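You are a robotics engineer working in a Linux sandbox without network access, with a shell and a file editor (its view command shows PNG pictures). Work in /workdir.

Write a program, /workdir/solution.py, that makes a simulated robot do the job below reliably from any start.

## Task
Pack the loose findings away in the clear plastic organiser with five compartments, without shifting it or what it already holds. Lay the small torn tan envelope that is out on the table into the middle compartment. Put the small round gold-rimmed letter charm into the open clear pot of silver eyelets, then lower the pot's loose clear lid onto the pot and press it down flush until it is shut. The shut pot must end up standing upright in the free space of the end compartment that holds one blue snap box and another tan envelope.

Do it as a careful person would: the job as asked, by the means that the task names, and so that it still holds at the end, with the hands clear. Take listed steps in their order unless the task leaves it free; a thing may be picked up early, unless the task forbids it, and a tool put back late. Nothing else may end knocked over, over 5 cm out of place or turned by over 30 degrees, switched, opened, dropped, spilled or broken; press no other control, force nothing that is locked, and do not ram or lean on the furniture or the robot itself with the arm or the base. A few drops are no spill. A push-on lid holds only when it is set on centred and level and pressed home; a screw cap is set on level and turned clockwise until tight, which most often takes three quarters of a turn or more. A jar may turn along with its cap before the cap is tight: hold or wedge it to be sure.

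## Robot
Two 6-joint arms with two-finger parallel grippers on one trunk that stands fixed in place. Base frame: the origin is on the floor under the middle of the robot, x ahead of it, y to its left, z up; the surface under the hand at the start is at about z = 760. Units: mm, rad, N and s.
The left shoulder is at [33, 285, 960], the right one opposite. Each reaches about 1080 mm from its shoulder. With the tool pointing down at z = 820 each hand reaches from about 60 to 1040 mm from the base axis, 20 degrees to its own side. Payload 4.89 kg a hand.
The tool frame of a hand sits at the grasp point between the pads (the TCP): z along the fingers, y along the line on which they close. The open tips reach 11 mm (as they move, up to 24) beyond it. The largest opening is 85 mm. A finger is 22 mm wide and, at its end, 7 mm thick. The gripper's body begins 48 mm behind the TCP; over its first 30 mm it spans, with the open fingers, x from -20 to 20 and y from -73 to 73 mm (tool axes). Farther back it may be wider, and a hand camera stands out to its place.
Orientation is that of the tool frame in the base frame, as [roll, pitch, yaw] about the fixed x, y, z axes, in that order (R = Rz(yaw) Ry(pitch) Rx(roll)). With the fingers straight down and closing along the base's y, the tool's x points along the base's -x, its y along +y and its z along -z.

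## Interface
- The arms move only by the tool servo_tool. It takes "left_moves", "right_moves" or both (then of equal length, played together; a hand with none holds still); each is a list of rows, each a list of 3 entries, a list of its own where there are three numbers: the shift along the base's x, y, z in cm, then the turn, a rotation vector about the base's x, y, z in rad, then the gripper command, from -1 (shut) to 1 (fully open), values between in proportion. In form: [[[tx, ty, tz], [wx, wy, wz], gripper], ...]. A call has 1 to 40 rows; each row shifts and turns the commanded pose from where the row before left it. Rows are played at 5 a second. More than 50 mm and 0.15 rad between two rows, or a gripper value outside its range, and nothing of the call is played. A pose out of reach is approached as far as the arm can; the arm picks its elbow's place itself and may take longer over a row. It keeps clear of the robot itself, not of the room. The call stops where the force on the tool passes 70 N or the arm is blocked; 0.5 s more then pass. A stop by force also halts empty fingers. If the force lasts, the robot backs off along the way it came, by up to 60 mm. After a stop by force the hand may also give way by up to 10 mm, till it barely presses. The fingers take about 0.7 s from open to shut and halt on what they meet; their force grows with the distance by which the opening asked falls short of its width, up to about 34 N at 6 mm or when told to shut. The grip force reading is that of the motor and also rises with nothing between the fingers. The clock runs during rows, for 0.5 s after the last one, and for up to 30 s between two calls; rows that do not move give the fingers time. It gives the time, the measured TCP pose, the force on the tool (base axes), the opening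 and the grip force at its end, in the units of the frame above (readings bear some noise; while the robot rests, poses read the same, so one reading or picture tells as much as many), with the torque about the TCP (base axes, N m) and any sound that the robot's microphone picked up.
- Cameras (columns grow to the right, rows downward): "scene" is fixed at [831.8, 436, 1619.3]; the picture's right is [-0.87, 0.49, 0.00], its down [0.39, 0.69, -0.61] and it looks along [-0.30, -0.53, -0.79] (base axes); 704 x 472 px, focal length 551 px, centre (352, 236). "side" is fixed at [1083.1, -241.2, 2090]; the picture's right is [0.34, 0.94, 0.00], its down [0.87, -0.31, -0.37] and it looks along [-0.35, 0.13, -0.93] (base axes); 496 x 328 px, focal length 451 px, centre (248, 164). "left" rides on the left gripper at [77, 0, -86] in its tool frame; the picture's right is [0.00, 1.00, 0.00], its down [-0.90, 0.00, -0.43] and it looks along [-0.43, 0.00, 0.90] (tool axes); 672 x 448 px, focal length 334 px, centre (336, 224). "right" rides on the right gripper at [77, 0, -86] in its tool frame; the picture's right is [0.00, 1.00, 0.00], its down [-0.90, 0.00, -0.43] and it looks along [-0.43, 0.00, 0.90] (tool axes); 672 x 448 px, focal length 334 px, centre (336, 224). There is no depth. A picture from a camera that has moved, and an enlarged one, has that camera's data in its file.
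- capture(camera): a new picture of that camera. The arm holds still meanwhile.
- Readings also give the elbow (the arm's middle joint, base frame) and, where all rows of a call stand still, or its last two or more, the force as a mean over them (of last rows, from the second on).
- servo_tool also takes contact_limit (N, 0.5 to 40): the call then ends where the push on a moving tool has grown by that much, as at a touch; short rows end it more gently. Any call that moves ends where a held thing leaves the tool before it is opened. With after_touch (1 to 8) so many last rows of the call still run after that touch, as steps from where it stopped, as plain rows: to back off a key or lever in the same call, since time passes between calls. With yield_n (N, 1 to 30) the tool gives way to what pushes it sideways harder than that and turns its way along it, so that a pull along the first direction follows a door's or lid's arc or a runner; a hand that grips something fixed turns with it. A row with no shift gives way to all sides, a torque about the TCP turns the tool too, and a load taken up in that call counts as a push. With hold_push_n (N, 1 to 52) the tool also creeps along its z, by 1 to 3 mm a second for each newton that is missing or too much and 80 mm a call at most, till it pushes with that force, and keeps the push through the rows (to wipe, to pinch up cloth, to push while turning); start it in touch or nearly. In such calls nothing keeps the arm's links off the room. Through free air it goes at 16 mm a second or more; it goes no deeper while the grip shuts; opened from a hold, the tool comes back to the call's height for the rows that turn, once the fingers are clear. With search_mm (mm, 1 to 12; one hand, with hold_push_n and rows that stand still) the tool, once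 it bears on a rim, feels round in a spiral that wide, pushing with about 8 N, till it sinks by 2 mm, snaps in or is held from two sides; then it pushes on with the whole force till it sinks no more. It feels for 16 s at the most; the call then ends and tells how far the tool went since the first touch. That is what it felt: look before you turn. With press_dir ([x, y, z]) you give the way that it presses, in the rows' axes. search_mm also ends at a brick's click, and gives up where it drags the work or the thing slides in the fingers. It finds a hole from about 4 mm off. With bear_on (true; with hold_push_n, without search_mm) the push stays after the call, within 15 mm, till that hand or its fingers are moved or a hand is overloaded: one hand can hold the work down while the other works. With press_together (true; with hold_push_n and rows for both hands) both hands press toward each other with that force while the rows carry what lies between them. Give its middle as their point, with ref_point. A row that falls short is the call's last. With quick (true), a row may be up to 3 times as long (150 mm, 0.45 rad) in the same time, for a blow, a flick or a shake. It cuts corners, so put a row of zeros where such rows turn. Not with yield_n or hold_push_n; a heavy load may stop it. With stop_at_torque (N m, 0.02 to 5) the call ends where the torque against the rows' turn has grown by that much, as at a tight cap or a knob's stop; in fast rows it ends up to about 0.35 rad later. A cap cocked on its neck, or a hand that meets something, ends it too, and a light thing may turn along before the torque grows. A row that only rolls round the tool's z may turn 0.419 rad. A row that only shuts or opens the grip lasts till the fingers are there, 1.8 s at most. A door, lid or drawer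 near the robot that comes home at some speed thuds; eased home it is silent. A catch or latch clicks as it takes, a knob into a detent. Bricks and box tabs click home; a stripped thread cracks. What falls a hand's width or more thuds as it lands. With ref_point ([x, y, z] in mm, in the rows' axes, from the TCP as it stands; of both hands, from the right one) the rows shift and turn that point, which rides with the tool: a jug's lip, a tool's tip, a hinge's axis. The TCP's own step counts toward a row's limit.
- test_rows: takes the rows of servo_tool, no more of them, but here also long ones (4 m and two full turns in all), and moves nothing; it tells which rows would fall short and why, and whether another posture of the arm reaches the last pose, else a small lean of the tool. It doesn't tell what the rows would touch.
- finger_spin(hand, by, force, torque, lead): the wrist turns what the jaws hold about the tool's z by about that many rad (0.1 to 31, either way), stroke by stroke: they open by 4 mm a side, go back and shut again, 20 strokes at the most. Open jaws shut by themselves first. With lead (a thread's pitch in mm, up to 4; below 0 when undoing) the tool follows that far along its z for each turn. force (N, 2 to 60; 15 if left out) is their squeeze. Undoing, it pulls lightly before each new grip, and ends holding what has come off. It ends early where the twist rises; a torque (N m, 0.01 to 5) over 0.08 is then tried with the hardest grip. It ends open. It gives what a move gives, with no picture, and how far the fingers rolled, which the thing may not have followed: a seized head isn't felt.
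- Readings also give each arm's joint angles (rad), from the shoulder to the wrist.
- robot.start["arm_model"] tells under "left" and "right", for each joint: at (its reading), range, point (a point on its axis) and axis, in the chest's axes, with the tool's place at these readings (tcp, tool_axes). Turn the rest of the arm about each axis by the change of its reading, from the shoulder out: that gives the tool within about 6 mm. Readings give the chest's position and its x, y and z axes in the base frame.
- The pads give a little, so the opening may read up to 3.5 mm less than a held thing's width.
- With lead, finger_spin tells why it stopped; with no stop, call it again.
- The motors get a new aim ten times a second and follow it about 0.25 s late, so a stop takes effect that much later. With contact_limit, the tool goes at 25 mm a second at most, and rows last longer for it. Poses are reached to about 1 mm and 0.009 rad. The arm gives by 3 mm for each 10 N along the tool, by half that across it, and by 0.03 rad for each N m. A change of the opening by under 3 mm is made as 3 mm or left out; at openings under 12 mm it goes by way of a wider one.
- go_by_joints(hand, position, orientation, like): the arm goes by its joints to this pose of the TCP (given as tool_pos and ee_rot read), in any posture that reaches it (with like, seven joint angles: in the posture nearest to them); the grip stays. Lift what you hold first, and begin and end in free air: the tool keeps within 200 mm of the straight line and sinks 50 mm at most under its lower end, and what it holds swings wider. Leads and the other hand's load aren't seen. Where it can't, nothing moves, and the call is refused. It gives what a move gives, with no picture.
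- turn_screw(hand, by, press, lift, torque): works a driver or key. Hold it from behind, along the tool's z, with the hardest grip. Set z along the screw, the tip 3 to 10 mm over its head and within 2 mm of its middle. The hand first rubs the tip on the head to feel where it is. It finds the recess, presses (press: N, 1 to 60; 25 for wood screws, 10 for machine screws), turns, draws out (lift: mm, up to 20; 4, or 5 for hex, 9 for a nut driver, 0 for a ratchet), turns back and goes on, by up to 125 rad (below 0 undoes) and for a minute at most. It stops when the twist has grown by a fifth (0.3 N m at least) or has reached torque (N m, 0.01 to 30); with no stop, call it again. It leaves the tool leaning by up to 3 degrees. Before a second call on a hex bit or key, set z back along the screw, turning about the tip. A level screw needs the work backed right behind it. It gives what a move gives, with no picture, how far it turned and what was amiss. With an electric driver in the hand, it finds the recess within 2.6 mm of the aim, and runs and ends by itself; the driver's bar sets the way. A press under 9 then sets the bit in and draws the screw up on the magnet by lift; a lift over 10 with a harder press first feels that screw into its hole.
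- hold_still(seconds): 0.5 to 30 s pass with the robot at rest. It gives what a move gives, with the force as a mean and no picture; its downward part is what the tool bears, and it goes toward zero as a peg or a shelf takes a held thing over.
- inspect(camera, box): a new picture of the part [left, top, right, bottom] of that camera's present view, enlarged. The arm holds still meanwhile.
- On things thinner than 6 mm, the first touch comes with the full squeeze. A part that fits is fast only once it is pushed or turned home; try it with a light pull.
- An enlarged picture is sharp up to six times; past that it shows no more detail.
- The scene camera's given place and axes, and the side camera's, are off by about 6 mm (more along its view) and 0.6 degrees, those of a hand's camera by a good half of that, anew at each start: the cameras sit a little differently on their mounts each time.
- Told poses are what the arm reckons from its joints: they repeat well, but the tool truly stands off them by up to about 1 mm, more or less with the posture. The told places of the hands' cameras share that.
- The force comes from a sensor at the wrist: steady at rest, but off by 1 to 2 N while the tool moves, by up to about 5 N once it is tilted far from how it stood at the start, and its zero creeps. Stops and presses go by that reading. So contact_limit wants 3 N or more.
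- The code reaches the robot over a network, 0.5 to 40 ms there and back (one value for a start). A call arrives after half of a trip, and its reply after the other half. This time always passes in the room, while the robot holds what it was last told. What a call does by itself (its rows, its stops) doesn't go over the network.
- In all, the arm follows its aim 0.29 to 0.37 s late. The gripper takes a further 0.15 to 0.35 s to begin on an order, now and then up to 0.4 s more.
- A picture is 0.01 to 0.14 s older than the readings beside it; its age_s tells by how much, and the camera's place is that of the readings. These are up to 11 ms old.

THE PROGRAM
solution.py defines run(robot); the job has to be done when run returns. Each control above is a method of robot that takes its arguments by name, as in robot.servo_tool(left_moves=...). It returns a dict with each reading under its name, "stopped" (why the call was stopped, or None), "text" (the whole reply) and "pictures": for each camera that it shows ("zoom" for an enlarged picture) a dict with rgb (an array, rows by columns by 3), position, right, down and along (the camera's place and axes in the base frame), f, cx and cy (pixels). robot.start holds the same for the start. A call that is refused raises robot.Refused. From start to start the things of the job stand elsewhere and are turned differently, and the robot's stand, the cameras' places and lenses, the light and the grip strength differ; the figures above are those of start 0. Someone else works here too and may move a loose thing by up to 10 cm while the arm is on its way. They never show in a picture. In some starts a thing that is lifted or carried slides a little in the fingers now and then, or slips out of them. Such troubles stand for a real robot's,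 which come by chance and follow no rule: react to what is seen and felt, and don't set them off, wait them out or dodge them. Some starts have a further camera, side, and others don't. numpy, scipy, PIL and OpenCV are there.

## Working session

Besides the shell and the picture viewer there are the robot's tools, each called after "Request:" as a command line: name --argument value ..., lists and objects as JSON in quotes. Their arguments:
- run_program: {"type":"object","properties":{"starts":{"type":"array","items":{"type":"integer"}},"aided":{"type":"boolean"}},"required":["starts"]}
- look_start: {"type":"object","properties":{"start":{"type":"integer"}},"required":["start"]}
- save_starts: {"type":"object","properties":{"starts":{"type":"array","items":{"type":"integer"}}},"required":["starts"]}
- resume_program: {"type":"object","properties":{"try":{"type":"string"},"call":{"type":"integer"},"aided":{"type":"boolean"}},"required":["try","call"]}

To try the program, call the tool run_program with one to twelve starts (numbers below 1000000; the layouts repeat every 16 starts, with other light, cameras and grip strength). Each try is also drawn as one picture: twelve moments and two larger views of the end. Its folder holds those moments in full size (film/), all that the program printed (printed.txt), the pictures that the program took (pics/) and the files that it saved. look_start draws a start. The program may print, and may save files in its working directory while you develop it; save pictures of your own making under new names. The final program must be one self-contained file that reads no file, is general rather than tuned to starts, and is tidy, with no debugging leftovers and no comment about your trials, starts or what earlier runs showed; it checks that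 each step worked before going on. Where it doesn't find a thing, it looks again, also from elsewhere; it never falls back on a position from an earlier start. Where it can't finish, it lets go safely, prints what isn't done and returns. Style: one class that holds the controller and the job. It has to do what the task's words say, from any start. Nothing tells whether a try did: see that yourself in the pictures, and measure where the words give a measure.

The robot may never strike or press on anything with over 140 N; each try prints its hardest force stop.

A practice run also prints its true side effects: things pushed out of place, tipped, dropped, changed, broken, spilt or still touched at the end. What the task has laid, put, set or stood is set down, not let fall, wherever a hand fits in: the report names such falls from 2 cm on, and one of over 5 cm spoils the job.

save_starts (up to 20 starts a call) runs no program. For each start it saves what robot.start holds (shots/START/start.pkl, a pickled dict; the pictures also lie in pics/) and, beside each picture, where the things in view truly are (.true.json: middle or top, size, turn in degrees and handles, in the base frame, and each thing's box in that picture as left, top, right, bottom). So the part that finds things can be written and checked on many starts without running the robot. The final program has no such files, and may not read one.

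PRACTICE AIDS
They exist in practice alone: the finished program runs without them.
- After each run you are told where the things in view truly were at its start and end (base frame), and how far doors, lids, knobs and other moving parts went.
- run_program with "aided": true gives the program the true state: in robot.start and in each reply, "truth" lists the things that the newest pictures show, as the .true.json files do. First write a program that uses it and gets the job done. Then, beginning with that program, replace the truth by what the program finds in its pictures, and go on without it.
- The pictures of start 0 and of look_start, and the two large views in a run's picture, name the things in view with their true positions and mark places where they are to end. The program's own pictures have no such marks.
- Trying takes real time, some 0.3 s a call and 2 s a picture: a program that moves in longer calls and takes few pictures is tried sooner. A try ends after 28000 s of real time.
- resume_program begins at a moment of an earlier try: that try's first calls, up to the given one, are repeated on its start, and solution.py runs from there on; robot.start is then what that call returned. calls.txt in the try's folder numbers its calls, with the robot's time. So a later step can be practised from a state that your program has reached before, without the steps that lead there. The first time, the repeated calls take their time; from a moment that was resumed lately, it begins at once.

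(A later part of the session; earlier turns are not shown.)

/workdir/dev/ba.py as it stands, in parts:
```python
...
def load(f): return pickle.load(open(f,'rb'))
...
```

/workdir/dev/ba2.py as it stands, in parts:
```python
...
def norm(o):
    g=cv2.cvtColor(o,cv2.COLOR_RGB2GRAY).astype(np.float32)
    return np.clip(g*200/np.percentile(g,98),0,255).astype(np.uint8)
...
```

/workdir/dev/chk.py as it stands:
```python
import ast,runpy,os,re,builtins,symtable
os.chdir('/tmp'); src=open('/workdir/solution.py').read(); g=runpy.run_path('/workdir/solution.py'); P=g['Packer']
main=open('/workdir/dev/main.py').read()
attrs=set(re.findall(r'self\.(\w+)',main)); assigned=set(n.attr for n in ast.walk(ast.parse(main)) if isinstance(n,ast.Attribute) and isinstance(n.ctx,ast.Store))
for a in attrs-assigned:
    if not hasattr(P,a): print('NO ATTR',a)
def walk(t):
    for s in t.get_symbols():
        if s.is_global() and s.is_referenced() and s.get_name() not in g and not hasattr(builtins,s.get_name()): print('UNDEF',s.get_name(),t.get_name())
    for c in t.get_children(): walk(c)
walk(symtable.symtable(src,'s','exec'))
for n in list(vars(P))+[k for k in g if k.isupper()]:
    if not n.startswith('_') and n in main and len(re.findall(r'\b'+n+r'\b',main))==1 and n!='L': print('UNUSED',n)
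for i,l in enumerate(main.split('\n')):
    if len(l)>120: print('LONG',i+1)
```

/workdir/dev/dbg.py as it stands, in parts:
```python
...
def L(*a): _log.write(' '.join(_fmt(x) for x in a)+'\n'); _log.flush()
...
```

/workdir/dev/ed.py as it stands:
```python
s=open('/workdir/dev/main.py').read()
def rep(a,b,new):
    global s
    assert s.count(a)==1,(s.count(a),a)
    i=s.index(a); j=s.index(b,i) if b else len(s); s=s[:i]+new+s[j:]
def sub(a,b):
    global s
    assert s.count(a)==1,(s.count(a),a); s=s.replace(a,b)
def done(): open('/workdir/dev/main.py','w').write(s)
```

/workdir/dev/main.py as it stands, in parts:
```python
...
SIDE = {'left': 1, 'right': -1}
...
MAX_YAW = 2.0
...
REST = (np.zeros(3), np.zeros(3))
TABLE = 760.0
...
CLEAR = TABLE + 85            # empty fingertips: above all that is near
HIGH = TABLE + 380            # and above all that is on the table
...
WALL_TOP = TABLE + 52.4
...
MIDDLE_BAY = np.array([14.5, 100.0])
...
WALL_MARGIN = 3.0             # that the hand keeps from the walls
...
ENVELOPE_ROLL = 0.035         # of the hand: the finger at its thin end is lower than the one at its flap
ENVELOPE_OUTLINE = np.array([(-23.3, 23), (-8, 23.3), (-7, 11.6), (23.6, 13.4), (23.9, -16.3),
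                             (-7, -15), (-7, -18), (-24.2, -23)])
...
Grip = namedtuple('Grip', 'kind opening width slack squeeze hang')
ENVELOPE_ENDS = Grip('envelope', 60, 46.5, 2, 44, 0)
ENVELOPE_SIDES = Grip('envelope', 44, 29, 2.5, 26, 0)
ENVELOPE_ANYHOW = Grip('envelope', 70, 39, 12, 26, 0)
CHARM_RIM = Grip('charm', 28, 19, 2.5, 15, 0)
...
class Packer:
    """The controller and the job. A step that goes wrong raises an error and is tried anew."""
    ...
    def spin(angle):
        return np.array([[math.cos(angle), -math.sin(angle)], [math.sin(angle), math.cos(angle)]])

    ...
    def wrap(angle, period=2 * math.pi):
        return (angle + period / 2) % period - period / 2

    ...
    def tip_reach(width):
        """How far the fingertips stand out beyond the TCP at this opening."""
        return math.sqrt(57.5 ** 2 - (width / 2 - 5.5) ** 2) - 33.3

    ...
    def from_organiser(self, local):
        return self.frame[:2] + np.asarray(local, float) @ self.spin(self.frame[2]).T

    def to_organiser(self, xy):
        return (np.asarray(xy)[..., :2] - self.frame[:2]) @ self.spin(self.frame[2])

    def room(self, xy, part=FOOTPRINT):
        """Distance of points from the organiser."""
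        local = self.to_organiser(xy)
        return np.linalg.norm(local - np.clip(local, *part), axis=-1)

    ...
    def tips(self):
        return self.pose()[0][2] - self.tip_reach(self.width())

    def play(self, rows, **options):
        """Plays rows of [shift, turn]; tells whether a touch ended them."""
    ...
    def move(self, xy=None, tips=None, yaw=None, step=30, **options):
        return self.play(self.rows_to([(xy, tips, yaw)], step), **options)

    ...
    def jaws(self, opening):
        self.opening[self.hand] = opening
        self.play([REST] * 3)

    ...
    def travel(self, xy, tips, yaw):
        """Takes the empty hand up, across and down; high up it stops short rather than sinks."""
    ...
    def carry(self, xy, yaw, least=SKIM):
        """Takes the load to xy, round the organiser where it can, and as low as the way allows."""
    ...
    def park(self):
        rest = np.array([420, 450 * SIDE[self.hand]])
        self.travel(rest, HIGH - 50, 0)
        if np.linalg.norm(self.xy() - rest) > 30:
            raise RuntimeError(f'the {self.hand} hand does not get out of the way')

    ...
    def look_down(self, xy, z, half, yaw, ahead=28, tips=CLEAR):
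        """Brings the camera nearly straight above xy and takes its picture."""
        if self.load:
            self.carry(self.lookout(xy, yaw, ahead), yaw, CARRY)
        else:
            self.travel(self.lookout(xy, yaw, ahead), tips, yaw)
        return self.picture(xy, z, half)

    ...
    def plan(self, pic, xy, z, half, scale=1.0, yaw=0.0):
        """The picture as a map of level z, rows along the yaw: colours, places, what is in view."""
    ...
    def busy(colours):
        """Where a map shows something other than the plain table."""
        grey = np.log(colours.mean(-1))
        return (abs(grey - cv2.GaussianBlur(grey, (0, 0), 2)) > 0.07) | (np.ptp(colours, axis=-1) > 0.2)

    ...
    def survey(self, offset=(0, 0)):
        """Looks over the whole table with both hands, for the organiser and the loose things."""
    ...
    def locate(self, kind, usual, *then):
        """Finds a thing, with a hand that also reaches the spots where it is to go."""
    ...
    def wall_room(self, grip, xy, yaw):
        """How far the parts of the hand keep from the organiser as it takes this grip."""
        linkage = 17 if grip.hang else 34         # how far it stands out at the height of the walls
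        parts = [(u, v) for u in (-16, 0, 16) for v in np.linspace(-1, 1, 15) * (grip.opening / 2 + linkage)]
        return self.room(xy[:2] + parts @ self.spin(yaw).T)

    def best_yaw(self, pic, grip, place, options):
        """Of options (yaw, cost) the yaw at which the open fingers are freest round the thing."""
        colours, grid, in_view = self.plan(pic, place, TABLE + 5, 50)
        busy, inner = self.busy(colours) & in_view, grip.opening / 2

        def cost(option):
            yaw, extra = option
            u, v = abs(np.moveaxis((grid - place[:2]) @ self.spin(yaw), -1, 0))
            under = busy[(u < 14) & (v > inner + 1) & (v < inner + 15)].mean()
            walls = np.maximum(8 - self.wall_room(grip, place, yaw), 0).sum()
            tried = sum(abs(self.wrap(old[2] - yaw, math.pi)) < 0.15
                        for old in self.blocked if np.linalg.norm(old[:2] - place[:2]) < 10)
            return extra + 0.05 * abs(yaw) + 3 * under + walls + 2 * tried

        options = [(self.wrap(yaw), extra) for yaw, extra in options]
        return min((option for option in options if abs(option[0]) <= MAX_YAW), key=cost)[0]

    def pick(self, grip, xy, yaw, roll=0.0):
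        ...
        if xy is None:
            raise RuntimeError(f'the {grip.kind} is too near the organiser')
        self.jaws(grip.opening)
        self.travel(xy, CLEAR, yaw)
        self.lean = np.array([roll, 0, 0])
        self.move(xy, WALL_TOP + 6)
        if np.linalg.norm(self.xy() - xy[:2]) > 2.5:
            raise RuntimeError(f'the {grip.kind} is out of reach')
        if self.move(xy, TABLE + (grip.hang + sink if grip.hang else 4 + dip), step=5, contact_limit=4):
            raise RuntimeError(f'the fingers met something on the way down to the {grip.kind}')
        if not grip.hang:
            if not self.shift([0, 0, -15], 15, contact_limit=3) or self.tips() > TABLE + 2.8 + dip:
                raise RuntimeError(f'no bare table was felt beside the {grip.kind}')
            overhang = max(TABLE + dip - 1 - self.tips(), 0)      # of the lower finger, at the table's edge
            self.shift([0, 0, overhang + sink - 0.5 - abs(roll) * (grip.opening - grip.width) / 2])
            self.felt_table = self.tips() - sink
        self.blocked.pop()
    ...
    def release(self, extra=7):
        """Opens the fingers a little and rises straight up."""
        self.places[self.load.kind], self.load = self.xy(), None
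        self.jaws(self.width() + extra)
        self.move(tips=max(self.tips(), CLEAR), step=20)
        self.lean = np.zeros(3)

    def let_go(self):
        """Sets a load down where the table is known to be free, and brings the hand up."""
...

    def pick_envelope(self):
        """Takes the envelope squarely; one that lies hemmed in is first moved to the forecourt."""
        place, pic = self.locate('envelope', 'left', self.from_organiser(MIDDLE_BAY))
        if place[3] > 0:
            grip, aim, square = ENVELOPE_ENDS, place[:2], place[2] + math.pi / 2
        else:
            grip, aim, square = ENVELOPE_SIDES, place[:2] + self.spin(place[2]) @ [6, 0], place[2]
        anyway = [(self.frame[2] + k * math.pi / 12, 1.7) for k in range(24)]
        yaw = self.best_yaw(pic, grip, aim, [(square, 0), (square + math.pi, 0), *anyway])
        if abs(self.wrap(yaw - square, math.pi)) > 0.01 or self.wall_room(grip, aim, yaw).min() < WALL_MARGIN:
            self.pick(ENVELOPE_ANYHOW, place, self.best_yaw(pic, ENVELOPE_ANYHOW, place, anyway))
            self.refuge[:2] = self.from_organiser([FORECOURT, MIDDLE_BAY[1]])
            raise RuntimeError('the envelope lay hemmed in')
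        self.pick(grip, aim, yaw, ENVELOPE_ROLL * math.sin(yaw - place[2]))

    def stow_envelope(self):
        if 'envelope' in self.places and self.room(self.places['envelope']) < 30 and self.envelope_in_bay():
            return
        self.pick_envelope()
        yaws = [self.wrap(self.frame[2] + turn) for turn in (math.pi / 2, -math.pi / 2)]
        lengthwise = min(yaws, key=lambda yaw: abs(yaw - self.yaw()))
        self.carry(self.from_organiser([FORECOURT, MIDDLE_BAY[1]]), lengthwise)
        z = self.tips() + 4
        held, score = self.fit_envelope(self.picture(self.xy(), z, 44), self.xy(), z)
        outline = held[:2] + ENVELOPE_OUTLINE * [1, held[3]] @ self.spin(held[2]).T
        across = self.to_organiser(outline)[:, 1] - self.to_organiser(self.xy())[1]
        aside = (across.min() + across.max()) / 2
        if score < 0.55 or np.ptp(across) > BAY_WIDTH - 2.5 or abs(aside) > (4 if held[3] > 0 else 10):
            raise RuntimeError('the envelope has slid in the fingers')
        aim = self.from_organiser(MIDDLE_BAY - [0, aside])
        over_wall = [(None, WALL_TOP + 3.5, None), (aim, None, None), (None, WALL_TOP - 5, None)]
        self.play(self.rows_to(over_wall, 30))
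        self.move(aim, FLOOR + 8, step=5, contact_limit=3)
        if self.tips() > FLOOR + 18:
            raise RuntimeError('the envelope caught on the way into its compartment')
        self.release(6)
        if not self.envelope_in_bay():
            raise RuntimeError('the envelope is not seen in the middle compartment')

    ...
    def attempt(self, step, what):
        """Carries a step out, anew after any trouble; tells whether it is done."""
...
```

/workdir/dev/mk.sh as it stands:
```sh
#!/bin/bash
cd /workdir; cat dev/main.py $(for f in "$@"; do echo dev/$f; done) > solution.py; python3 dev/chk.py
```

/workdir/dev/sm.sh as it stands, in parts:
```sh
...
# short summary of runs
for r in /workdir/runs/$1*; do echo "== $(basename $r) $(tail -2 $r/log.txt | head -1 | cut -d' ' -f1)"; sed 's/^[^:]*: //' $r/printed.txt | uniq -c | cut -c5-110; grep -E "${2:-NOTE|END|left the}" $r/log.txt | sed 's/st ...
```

```bash
cd /workdir && cp dev/main.py dev/m6.py && python3 - <<'E'
import sys; sys.path.insert(0,'dev')
from ed import *
rep('    def pick_envelope(self):','    def stow_envelope','''    def slide_envelope(self, place, body):
        """Slides the envelope under the shut fingertips toward where the table is barest."""
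        pic = self.look_down(place, TABLE, 100, 0, 70, CLEAR + 80)
        colours, grid, in_view = self.plan(pic, place, TABLE, 100)
        others = grid[self.busy(colours) & in_view & (np.linalg.norm(grid - place[:2], axis=-1) > 36)]
        goal = min((place[:2] + self.spin(angle) @ [45, 0] for angle in np.arange(24) * math.pi / 12),
                   key=lambda goal: (np.linalg.norm(others - goal, axis=1) < 55).sum()
                   + 100 * max(75 - self.room(goal), 0))
        yaw = self.best_yaw(pic, FINGERTIPS, body, [(self.frame[2] + k * math.pi / 2, 0) for k in range(4)])
        spot = self.hover(FINGERTIPS, body, yaw)
        if not self.move(spot, TABLE - 1, step=5, contact_limit=3) or self.tips() > TABLE + 15:
            raise RuntimeError('the envelope is not felt under the fingertips')
        self.play([REST] * 3 + [(np.r_[goal - place[:2], 0] / 9, np.zeros(3))] * 9, hold_push_n=5)
        self.move(tips=CLEAR)
        self.places['envelope'] = goal

    def pick_envelope(self):
        """Takes the envelope squarely; one that lies hemmed in is first slid clear."""
        for _ in range(4):
            place, pic = self.locate('envelope', 'left', self.from_organiser(MIDDLE_BAY))
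            body = place[:2] + self.spin(place[2]) @ [6, 0]
            if place[3] > 0:
                grip, aim, square = ENVELOPE_ENDS, place[:2], place[2] + math.pi / 2
            else:
                grip, aim, square = ENVELOPE_SIDES, body, place[2]
            yaw = self.best_yaw(pic, grip, aim, [(square, 0), (square + math.pi, 0)])
            if self.crowding(pic, grip, aim, yaw) < 1.7:
                return self.pick(grip, aim, yaw, ENVELOPE_ROLL * math.sin(yaw - place[2]))
            self.slide_envelope(place, body)
        raise RuntimeError('the envelope lies hemmed in')

''')
rep('    def best_yaw(','        if self.move(xy, TABLE + (grip.hang','''    def crowding(self, pic, grip, place, yaw):
        """How much is in the way of the open fingers: other things, the walls, what they met before."""
        colours, grid, in_view = self.plan(pic, place, TABLE + 5, 50)
        u, v = abs(np.moveaxis((grid - place[:2]) @ self.spin(yaw), -1, 0))
        under = (self.busy(colours) & in_view)[(u < 14) & (abs(v - grip.opening / 2 - 8) < 7)].mean()
        walls = np.maximum(8 - self.wall_room(grip, place, yaw), 0).sum()
        tried = sum(abs(self.wrap(old[2] - yaw, math.pi)) < 0.15
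                    for old in self.blocked if np.linalg.norm(old[:2] - place[:2]) < 10)
        return 3 * under + walls + 2 * tried

    def best_yaw(self, pic, grip, place, options):
        """Of options (yaw, cost) the yaw at which the open fingers are freest round the thing."""
        options = [(self.wrap(yaw), cost) for yaw, cost in options]
        return min((cost + 0.05 * abs(yaw) + self.crowding(pic, grip, place, yaw), yaw)
                   for yaw, cost in options if abs(yaw) <= MAX_YAW)[1]

    def hover(self, grip, xy, yaw, roll=0.0):
        """Brings the fingers above xy, or as little beside it as the walls need; gives that spot."""
        beside = [xy[:2] + self.spin(yaw) @ [step, 0] for step in sorted(range(-9, 10), key=abs)]
        xy = next((spot for spot in beside if self.wall_room(grip, spot, yaw).min() > WALL_MARGIN), None)
        if xy is None:
            raise RuntimeError(f'the {grip.kind} is too near the organiser')
        self.jaws(grip.opening)
        self.travel(xy, CLEAR, yaw)
        self.lean = np.array([roll, 0, 0])
        self.move(xy, WALL_TOP + 6)
        if np.linalg.norm(self.xy() - xy) > 2.5:
            raise RuntimeError(f'the {grip.kind} is out of reach')
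        return xy

    def pick(self, grip, xy, yaw, roll=0.0):
        """Pinches a thing, a flat one with the fingertips at the table, and lifts it a little."""
        sink = self.tip_reach(grip.width) - self.tip_reach(grip.opening)
        dip = abs(roll) * (grip.opening / 2 + 7)
        self.blocked.append(np.r_[xy[:2], yaw])
        xy = self.hover(grip, xy, yaw, roll)
''')
sub("ENVELOPE_ANYHOW = Grip('envelope', 70, 39, 12, 26, 0)","FINGERTIPS = Grip('envelope', 0, 0, 0, 0, 0)")
done()
E
cat > dev/x4.py <<'E'

_sl=Packer.slide_envelope
def _s(self,place,body):
    _sl(self,place,body); L('SLID from',place,'room',self.room(place),'to',self.places['envelope'])
Packer.slide_envelope=_s
_pl2=Packer.play
def _p2(self,rows,**o):
    r=_pl2(self,rows,**o)
    if 'hold_push_n' in o: L('PUSH',self.xy(),self.tips(),np.array(self.state[self.hand+'_force']))
    return r
Packer.play=_p2
def run(robot):
    p=Packer(robot); p.survey()
    rng=np.random.default_rng(int(robot.start['left_tool_pos'][0]))
    for k in range(4):
        try:
            p.let_go(); p.pick_envelope()
            for turn in [rng.uniform(-1.5,1.5)]:
                yaw=p.frame[2]+(turn if k%2 else 0.0)
                p.carry(p.from_organiser([-131,100]),yaw)
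                x=next(x for x in np.arange(-77,-140,-1) if p.wall_room(p.load,p.from_organiser([x,100]),yaw).min()>4)
                p.move(p.from_organiser([x,100]),step=10); p.move(tips=TABLE-1,step=3,contact_limit=3); p.release()
                L('PLACED',x,yaw)
            if k%2:   # slide it up to the wall
                place,pic=p.locate('envelope','left'); body=place[:2]+p.spin(place[2])@[6,0]
                o=p.to_organiser(place[:2]+ENVELOPE_OUTLINE*[1,place[3]]@p.spin(place[2]).T)[:,0].max()
                d=min(-51-6-o,-51-21-p.to_organiser(body)[0])
                spot=p.hover(FINGERTIPS,body,p.frame[2]); p.move(spot,TABLE-1,step=5,contact_limit=3)
                p.play([REST]*3+[(np.r_[d,0,0]/9,np.zeros(3))]*9,hold_push_n=5); p.move(tips=CLEAR); p.places['envelope']=place[:2]+[d,0]
                L('TOWALL',p.places['envelope'])
        except RuntimeError as e: L('ERR',str(e))
    L('STOW',p.attempt(p.stow_envelope,'stow'))
    p.park()
E
awk 'length>110' dev/main.py; dev/mk.sh dbg.py x4.py
```

```text
(no output)
```

Request:
run_program --starts '[18,0]' --aided true

```text
start 18: the program ran to its end; ended at 319 s after 183 calls; force stops 0; side effects: none; picture: runs/048_start18/film.png
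truly, at the start (base frame, mm): torn envelope middle [482.0, 39.0, 765.0], turned 165.0 degrees; organiser third bay top [748.0, 49.0, 762.0], turned -90.0 degrees; letter charm middle [437.0, -176.0, 761.0], turned 97.0 degrees; eyelet pot middle [415.0, -224.0, 773.0], turned 90.0 degrees; organiser fifth bay top [748.0, -59.0, 762.0], turned -90.0 degrees; gem jar lid middle [679.0, 103.0, 782.0], turned -90.0 degrees; brass button middle [686.0, 175.0, 774.0], turned -70.0 degrees; navy button middle [687.0, 161.0, 774.0], turned -70.0 degrees; green button middle [699.0, 182.0, 774.0], turned -70.0 degrees; purple gem jar middle [692.0, 103.0, 782.0], turned -90.0 degrees; maroon button middle [710.0, 181.0, 774.0], turned -70.0 degrees; cream button middle [711.0, 162.0, 774.0], turned -70.0 degrees; brad box middle [699.0, 162.0, 767.0], turned -90.0 degrees; topaz gem jar middle [712.0, 103.0, 782.0], turned -90.0 degrees; black button middle [721.0, 181.0, 773.0], turned -70.0 degrees; amber gem jar middle [732.0, 103.0, 782.0], turned -90.0 degrees
truly, at the end (base frame, mm): torn envelope middle [736.0, 49.0, 769.0], turned -90.0 degrees; organiser third bay top [748.0, 49.0, 762.0], turned -90.0 degrees; letter charm middle [437.0, -176.0, 761.0], turned 97.0 degrees; eyelet pot middle [415.0, -224.0, 773.0], turned 90.0 degrees; organiser fifth bay top [748.0, -59.0, 762.0], turned -90.0 degrees; press lever middle [801.0, 540.0, 902.0], turned to -48.0 degrees (shut -48.0, open 1.0)
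truly, parts that move: press lever turns from -48 (shut) to 1 (open) degrees: -48 at the start, -48 to -48 on the way, -48 at the end; yellow setter grip slides from 0 (shut) to 40 (open) mm: -0 at the start, -0 to -0 on the way, -0 at the end; organiser lid turns from 0 (shut) to 144 (open) degrees: 144.1 at the start, 144.1 to 144.1 on the way, 144.1 at the end; red setter grip slides from 0 (shut) to 40 (open) mm: -0 at the start, -0 to -0 on the way, -0 at the end; teal setter grip slides from 0 (shut) to 40 (open) mm: -0 at the start, -0 to -0 on the way, -0 at the end

start 0: the program ran to its end; ended at 343 s after 192 calls; force stops 0; side effects: none; picture: runs/048_start0/film.png
truly, at the start (base frame, mm): torn envelope middle [640.0, 207.0, 765.0], turned -179.0 degrees; organiser third bay top [848.0, 49.0, 762.0], turned -90.0 degrees; letter charm middle [665.0, -416.0, 761.0], turned 137.0 degrees; eyelet pot middle [651.0, -109.0, 773.0], turned 40.0 degrees; organiser fifth bay top [848.0, -59.0, 762.0], turned -90.0 degrees; setting mat middle [830.0, -285.0, 761.0], turned -89.0 degrees; gem jar lid middle [779.0, 103.0, 782.0], turned -90.0 degrees; brass button middle [786.0, 175.0, 774.0], turned -70.0 degrees; navy button middle [787.0, 161.0, 774.0], turned -70.0 degrees; eyelet pot lid middle [653.0, -30.0, 762.0], turned -90.0 degrees; purple gem jar middle [792.0, 103.0, 782.0], turned -90.0 degrees
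truly, at the end (base frame, mm): torn envelope middle [836.0, 48.0, 769.0], turned -89.0 degrees; organiser third bay top [848.0, 49.0, 762.0], turned -90.0 degrees; letter charm middle [665.0, -416.0, 761.0], turned 137.0 degrees; eyelet pot middle [651.0, -109.0, 773.0], turned 40.0 degrees; organiser fifth bay top [848.0, -59.0, 762.0], turned -90.0 degrees
truly, parts that move: yellow setter grip slides from 0 (shut) to 40 (open) mm: -0 at the start, -0 to -0 on the way, -0 at the end; teal setter grip slides from 0 (shut) to 40 (open) mm: -0 at the start, -0 to -0 on the way, -0 at the end
```

```bash
cd /workdir && for s in 18 0; do echo == $s; grep -E "SLID|PLACED|ERR|STOW|PUSH|TOWALL|locate" runs/048_start$s/log.txt | sed 's/envelope left.*->//' | cut -c1-90; done
```

```text
== 18
78s locate  ([483.35 38.13 1.29 1.00] .)
PLACED -77 -0.01
106s locate  ([644.68 49.14 1.57 1.00] .)
PLACED -121 1.29
134s locate  ([602.03 49.33 2.83 1.00] .)
PUSH [628.10 51.60] 764.76 [-3.10 0.20 7.10]
TOWALL [634.09 49.33]
150s locate  ([630.30 49.14 2.79 1.00] .)
PUSH [587.30 73.40] 764.86 [1.30 -1.80 4.20]
SLID from [630.30 49.14 2.79 1.00] room 39.76 to [591.33 71.64]
168s locate  ([601.55 66.15 2.79 1.00] .)
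PUSH [585.70 110.80] 764.86 [0.90 -3.00 6.40]
SLID from [601.55 66.15 2.79 1.00] room 68.69 to [589.90 109.62]
184s locate  ([593.04 99.21 2.76 1.00] .)
PLACED -77 -0.01
215s locate  ([643.40 48.59 1.57 1.00] .)
PLACED -115 0.86
242s locate  ([607.10 48.43 2.41 1.00] .)
PUSH [626.40 52.00] 764.56 [-2.60 0.60 4.50]
TOWALL [630.69 48.43]
258s locate  ([629.84 48.36 2.41 1.00] .)
PUSH [587.60 74.00] 764.96 [1.50 -1.20 5.10]
SLID from [629.84 48.36 2.41 1.00] room 40.21 to [590.87 70.86]
275s locate  ([601.32 65.75 2.41 1.00] .)
STOW True
== 0
77s locate  ([641.22 205.73 1.57 1.00] .)
PLACED -77 -0.00
105s locate  ([741.74 47.92 1.57 1.00] .)
PLACED -121 -1.36
135s locate  ([697.59 48.49 0.21 1.00] .)
PUSH [740.60 49.10] 764.76 [-2.10 0.90 6.50]
TOWALL [735.64 48.49]
152s locate  ([731.54 48.23 0.21 1.00] .)
PUSH [700.10 71.30] 764.56 [3.00 -1.00 5.10]
SLID from [731.54 48.23 0.21 1.00] room 36.90 to [692.57 70.73]
168s locate  ([698.33 68.62 0.38 1.00] .)
PUSH [692.80 113.20] 764.66 [0.90 -1.60 5.40]
SLID from [698.33 68.62 0.38 1.00] room 70.19 to [686.68 112.08]
184s locate  ([689.87 105.73 0.42 1.00] .)
PLACED -77 -0.00
217s locate  ([740.85 48.11 1.57 1.00] .)
PLACED -121 1.19
246s locate  ([699.47 47.33 2.76 1.00] .)
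PUSH [725.50 48.90] 765.16 [-2.20 0.30 6.50]
TOWALL [731.43 47.33]
263s locate  ([726.56 46.27 2.72 1.00] .)
PUSH [682.80 70.80] 764.86 [2.80 -1.50 6.50]
SLID from [726.56 46.27 2.72 1.00] room 41.87 to [687.59 68.77]
281s locate  ([697.96 63.88 2.72 1.00] .)
PUSH [681.00 108.20] 764.86 [0.10 -2.40 6.10]
SLID from [697.96 63.88 2.72 1.00] room 70.55 to [686.31 107.34]
298s locate  ([688.35 99.02 2.72 1.00] .)
STOW True
```

```bash
cd /workdir && python3 - <<'E'
import sys; sys.path.insert(0,'dev')
from ed import *
sub('''        pic = self.look_down(place, TABLE, 100, 0, 70, CLEAR + 80)
        colours, grid, in_view = self.plan(pic, place, TABLE, 100)
''','''        pic = self.look_down(place, TABLE, 110, 0, 70, CLEAR + 80)
        colours, grid, in_view = self.plan(pic, place, TABLE, 110)
''')
sub('''        goal = min((place[:2] + self.spin(angle) @ [45, 0] for angle in np.arange(24) * math.pi / 12),
                   key=lambda goal: (np.linalg.norm(others - goal, axis=1) < 55).sum()
                   + 100 * max(75 - self.room(goal), 0))
''','''        goals = np.array([place[:2] + self.spin(k * math.pi / 12) @ [55, 0] for k in range(24)])
        met = (np.linalg.norm(others[:, None] - goals, axis=-1) < 52).sum(0)
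        goal = goals[np.argmin(met + 100 * np.maximum(85 - self.room(goals), 0))]
''')
sub('''        for _ in range(4):
            place, pic = self.locate('envelope\'''','''        for slides in range(3):
            place, pic = self.locate('envelope\'''')
sub("            if self.crowding(pic, grip, aim, yaw) < 1.7:","            if slides == 2 or self.crowding(pic, grip, aim, yaw) < 1.7:")
sub("""        raise RuntimeError('the envelope lies hemmed in')
""","")
done()
E
dev/mk.sh dbg.py
```

```text
(no output)
```

Request:
resume_program --try "045_start119" --call 77

```text
start 119: the program crashed; ended at 151 s after 0 calls; force stops 0; side effects: torn envelope was let fall 4 cm into its place; picture: runs/049_start119/film.png
truly, at the start (base frame, mm): torn envelope middle [661.0, 336.0, 765.0], turned -26.0 degrees; organiser third bay top [798.0, 99.0, 762.0], turned -90.0 degrees; letter charm middle [639.0, -279.0, 761.0], turned -29.0 degrees; eyelet pot middle [452.0, 35.0, 773.0], turned -31.0 degrees; organiser fifth bay top [798.0, -9.0, 762.0], turned -90.0 degrees; setting mat middle [780.0, -235.0, 761.0], turned -89.0 degrees; eyelet dish middle [800.0, -430.0, 772.0], turned -90.0 degrees; blue leather blank middle [935.0, -308.0, 761.0], turned -59.0 degrees; brass button middle [736.0, 225.0, 774.0], turned -70.0 degrees; navy button middle [737.0, 211.0, 774.0], turned -70.0 degrees; maroon button middle [760.0, 231.0, 774.0], turned -70.0 degrees; red leather blank middle [949.0, -234.0, 761.0], turned -98.0 degrees; sorting dish middle [935.0, -430.0, 772.0], turned -90.0 degrees; tan leather blank middle [935.0, -175.0, 761.0], turned -77.0 degrees; cream button middle [761.0, 212.0, 774.0], turned -70.0 degrees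; brad box middle [750.0, 212.0, 767.0], turned -90.0 degrees
truly, at the end (base frame, mm): torn envelope middle [695.0, 93.0, 762.0], turned -86.0 degrees; organiser third bay top [798.0, 99.0, 762.0], turned -90.0 degrees; letter charm middle [639.0, -279.0, 761.0], turned -29.0 degrees; eyelet pot middle [452.0, 35.0, 773.0], turned -31.0 degrees; organiser fifth bay top [798.0, -9.0, 762.0], turned -90.0 degrees; gold star snap box middle [757.0, 45.0, 773.0], turned -91.0 degrees; bronze flower snap box middle [833.0, 45.0, 773.0], turned -90.0 degrees; black star snap box middle [863.0, 45.0, 790.0], turned -90.0 degrees; pewter flower snap box middle [805.0, -12.0, 773.0], turned -90.0 degrees; bead organiser middle [801.0, 100.0, 787.0], turned -90.0 degrees; yellow eyelet setter middle [915.0, 62.0, 840.0], turned -90.0 degrees; moonstone envelope middle [849.0, -11.0, 777.0], turned -90.0 degrees; large clear cabochon middle [799.0, 101.0, 763.0], turned -90.0 degrees; ribbon slide middle [757.0, 98.0, 763.0], turned -90.0 degrees; small clear cabochon middle [833.0, 95.0, 763.0], turned -90.0 degrees; beaded wire middle [824.0, 99.0, 765.0], turned -91.0 degrees
truly, parts that move: yellow setter grip slides from 0 (shut) to 40 (open) mm: -0 at the start, -0 to -0 on the way, -0 at the end; teal setter grip slides from 0 (shut) to 40 (open) mm: -0 at the start, -0 to -0 on the way, -0 at the end; red setter grip slides from 0 (shut) to 40 (open) mm: -0 at the start, -0 to -0 on the way, -0 at the end; organiser lid turns from 0 (shut) to 144 (open) degrees: 144.1 at the start, 144.1 to 144.1 on the way, 144.1 at the end; press lever turns from -48 (shut) to 1 (open) degrees: -48 at the start, -48 to -48 on the way, -48 at the end
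Traceback (most recent call last):
  File "solution.py", line 1074, in run
    p=Packer(robot); p.run()
  File "solution.py", line 87, in __init__
    pic = self.mounted(robot.start['pictures'][hand], np.zeros(6))
                       ~~~~~~~~~~~~~~~~~~~~~~~^^^^^^
KeyError: 'left'
```

```bash
cd /workdir && grep -E "locate envelope|pick|TEXT|envelope_in" runs/049_start119/log.txt | sed 's/envelope left.*->//' | cut -c1-110 | head -20
```

```text
(no output)
```

```bash
cd /workdir && cat > dev/xr.py <<'E'

_run0=run
def run(robot):
    import pickle
    s0=pickle.load(open('/workdir/shots/7/start.pkl','rb')) if False else None
    pics={h:robot.capture(camera=h)['pictures'][h] for h in SIDE}
    st=dict(robot.hold_still(seconds=0.5)); st['pictures']=pics
    st['arm_model']={h:{'point':[[33,285*SIDE[h],0]]} for h in SIDE}; st['chest position']=[0,0,960]
    robot.start=st
    p=Packer(robot); p.hand='left'; p.move(tips=HIGH-100); p.hand=None
    p.survey(); L('STOW',p.attempt(p.stow_envelope,'stow')); p.park()
E
python3 -c "
import pickle;s=pickle.load(open('shots/7/start.pkl','rb'));print(s['arm_model']['left']['point'][0])"; dev/mk.sh dbg.py xr.py
```

```text
[60.0, 420.0, 0.0]
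```

Request:
resume_program --try "045_start119" --call 77

```text
start 119: the program ran to its end; ended at 307 s after 73 calls; force stops 0; side effects: none; picture: runs/050_start119/film.png
truly, at the start (base frame, mm): torn envelope middle [661.0, 336.0, 765.0], turned -26.0 degrees; organiser third bay top [798.0, 99.0, 762.0], turned -90.0 degrees; letter charm middle [639.0, -279.0, 761.0], turned -29.0 degrees; eyelet pot middle [452.0, 35.0, 773.0], turned -31.0 degrees; organiser fifth bay top [798.0, -9.0, 762.0], turned -90.0 degrees; setting mat middle [780.0, -235.0, 761.0], turned -89.0 degrees; eyelet dish middle [800.0, -430.0, 772.0], turned -90.0 degrees; blue leather blank middle [935.0, -308.0, 761.0], turned -59.0 degrees; brass button middle [736.0, 225.0, 774.0], turned -70.0 degrees; navy button middle [737.0, 211.0, 774.0], turned -70.0 degrees; maroon button middle [760.0, 231.0, 774.0], turned -70.0 degrees; red leather blank middle [949.0, -234.0, 761.0], turned -98.0 degrees; sorting dish middle [935.0, -430.0, 772.0], turned -90.0 degrees; tan leather blank middle [935.0, -175.0, 761.0], turned -77.0 degrees; cream button middle [761.0, 212.0, 774.0], turned -70.0 degrees; brad box middle [750.0, 212.0, 767.0], turned -90.0 degrees
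truly, at the end (base frame, mm): torn envelope middle [787.0, 101.0, 766.0], turned -3.0 degrees; organiser third bay top [798.0, 99.0, 762.0], turned -90.0 degrees; letter charm middle [639.0, -279.0, 761.0], turned -29.0 degrees; eyelet pot middle [452.0, 35.0, 773.0], turned -31.0 degrees; organiser fifth bay top [798.0, -9.0, 762.0], turned -90.0 degrees
truly, parts that move: yellow setter grip slides from 0 (shut) to 40 (open) mm: -0 at the start, -0 to -0 on the way, -0 at the end; organiser lid turns from 0 (shut) to 144 (open) degrees: 144.1 at the start, 144.1 to 144.1 on the way, 144.1 at the end; teal setter grip slides from 0 (shut) to 40 (open) mm: -0 at the start, -0 to -0 on the way, -0 at the end; red setter grip slides from 0 (shut) to 40 (open) mm: -0 at the start, -0 to -0 on the way, -0 at the end
```

```bash
cd /workdir && grep -E "locate|pick|TEXT|envelope_in|STOW|fit_env" runs/050_start119/log.txt | sed 's/envelope left.*->//' | cut -c1-110 | head -30
```

```text
204s TEXT [753.30 10.40] 1138.60 left hand out of reach, approached as far as the arm can: row 4 (row 4: joint
206s TEXT [762.10 5.10] 1124.10 left hand out of reach, approached as far as the arm can: row 1 (row 1: joint 
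239s TEXT [744.00 -10.50] 1134.67 left hand out of reach, approached as far as the arm can: row 7 (row 7: join
239s fit_envelope [693.74 96.50] 765.00 -> ([695.24 94.50 0.070 -1.00] 0.90)
244s fit_envelope [694.10 96.33] 765.00 -> ([695.10 94.83 0.070 -1.00] 0.91)
244s locate  ([695.10 94.83 0.070 -1.00] .)
263s fit_envelope [672.26 95.08] 765.00 -> ([672.76 93.58 0.070 -1.00] 0.91)
263s locate  ([672.76 93.58 0.070 -1.00] .)
279s pick envelope [678.75 94.00] 0.07 0.00 -> None
283s fit_envelope [638.70 99.70] 774.99 -> ([638.70 92.70 1.57 -1.00] 0.87)
300s fit_envelope [783.65 99.28] 770.00 -> ([785.65 101.28 1.54 -1.00] 0.88)
300s envelope_in_bay -> True
STOW True
```

```bash
cd /workdir && dev/mk.sh && cp dev/main.py dev/m7.py && wc -l solution.py
```

```text
1025 solution.py
```

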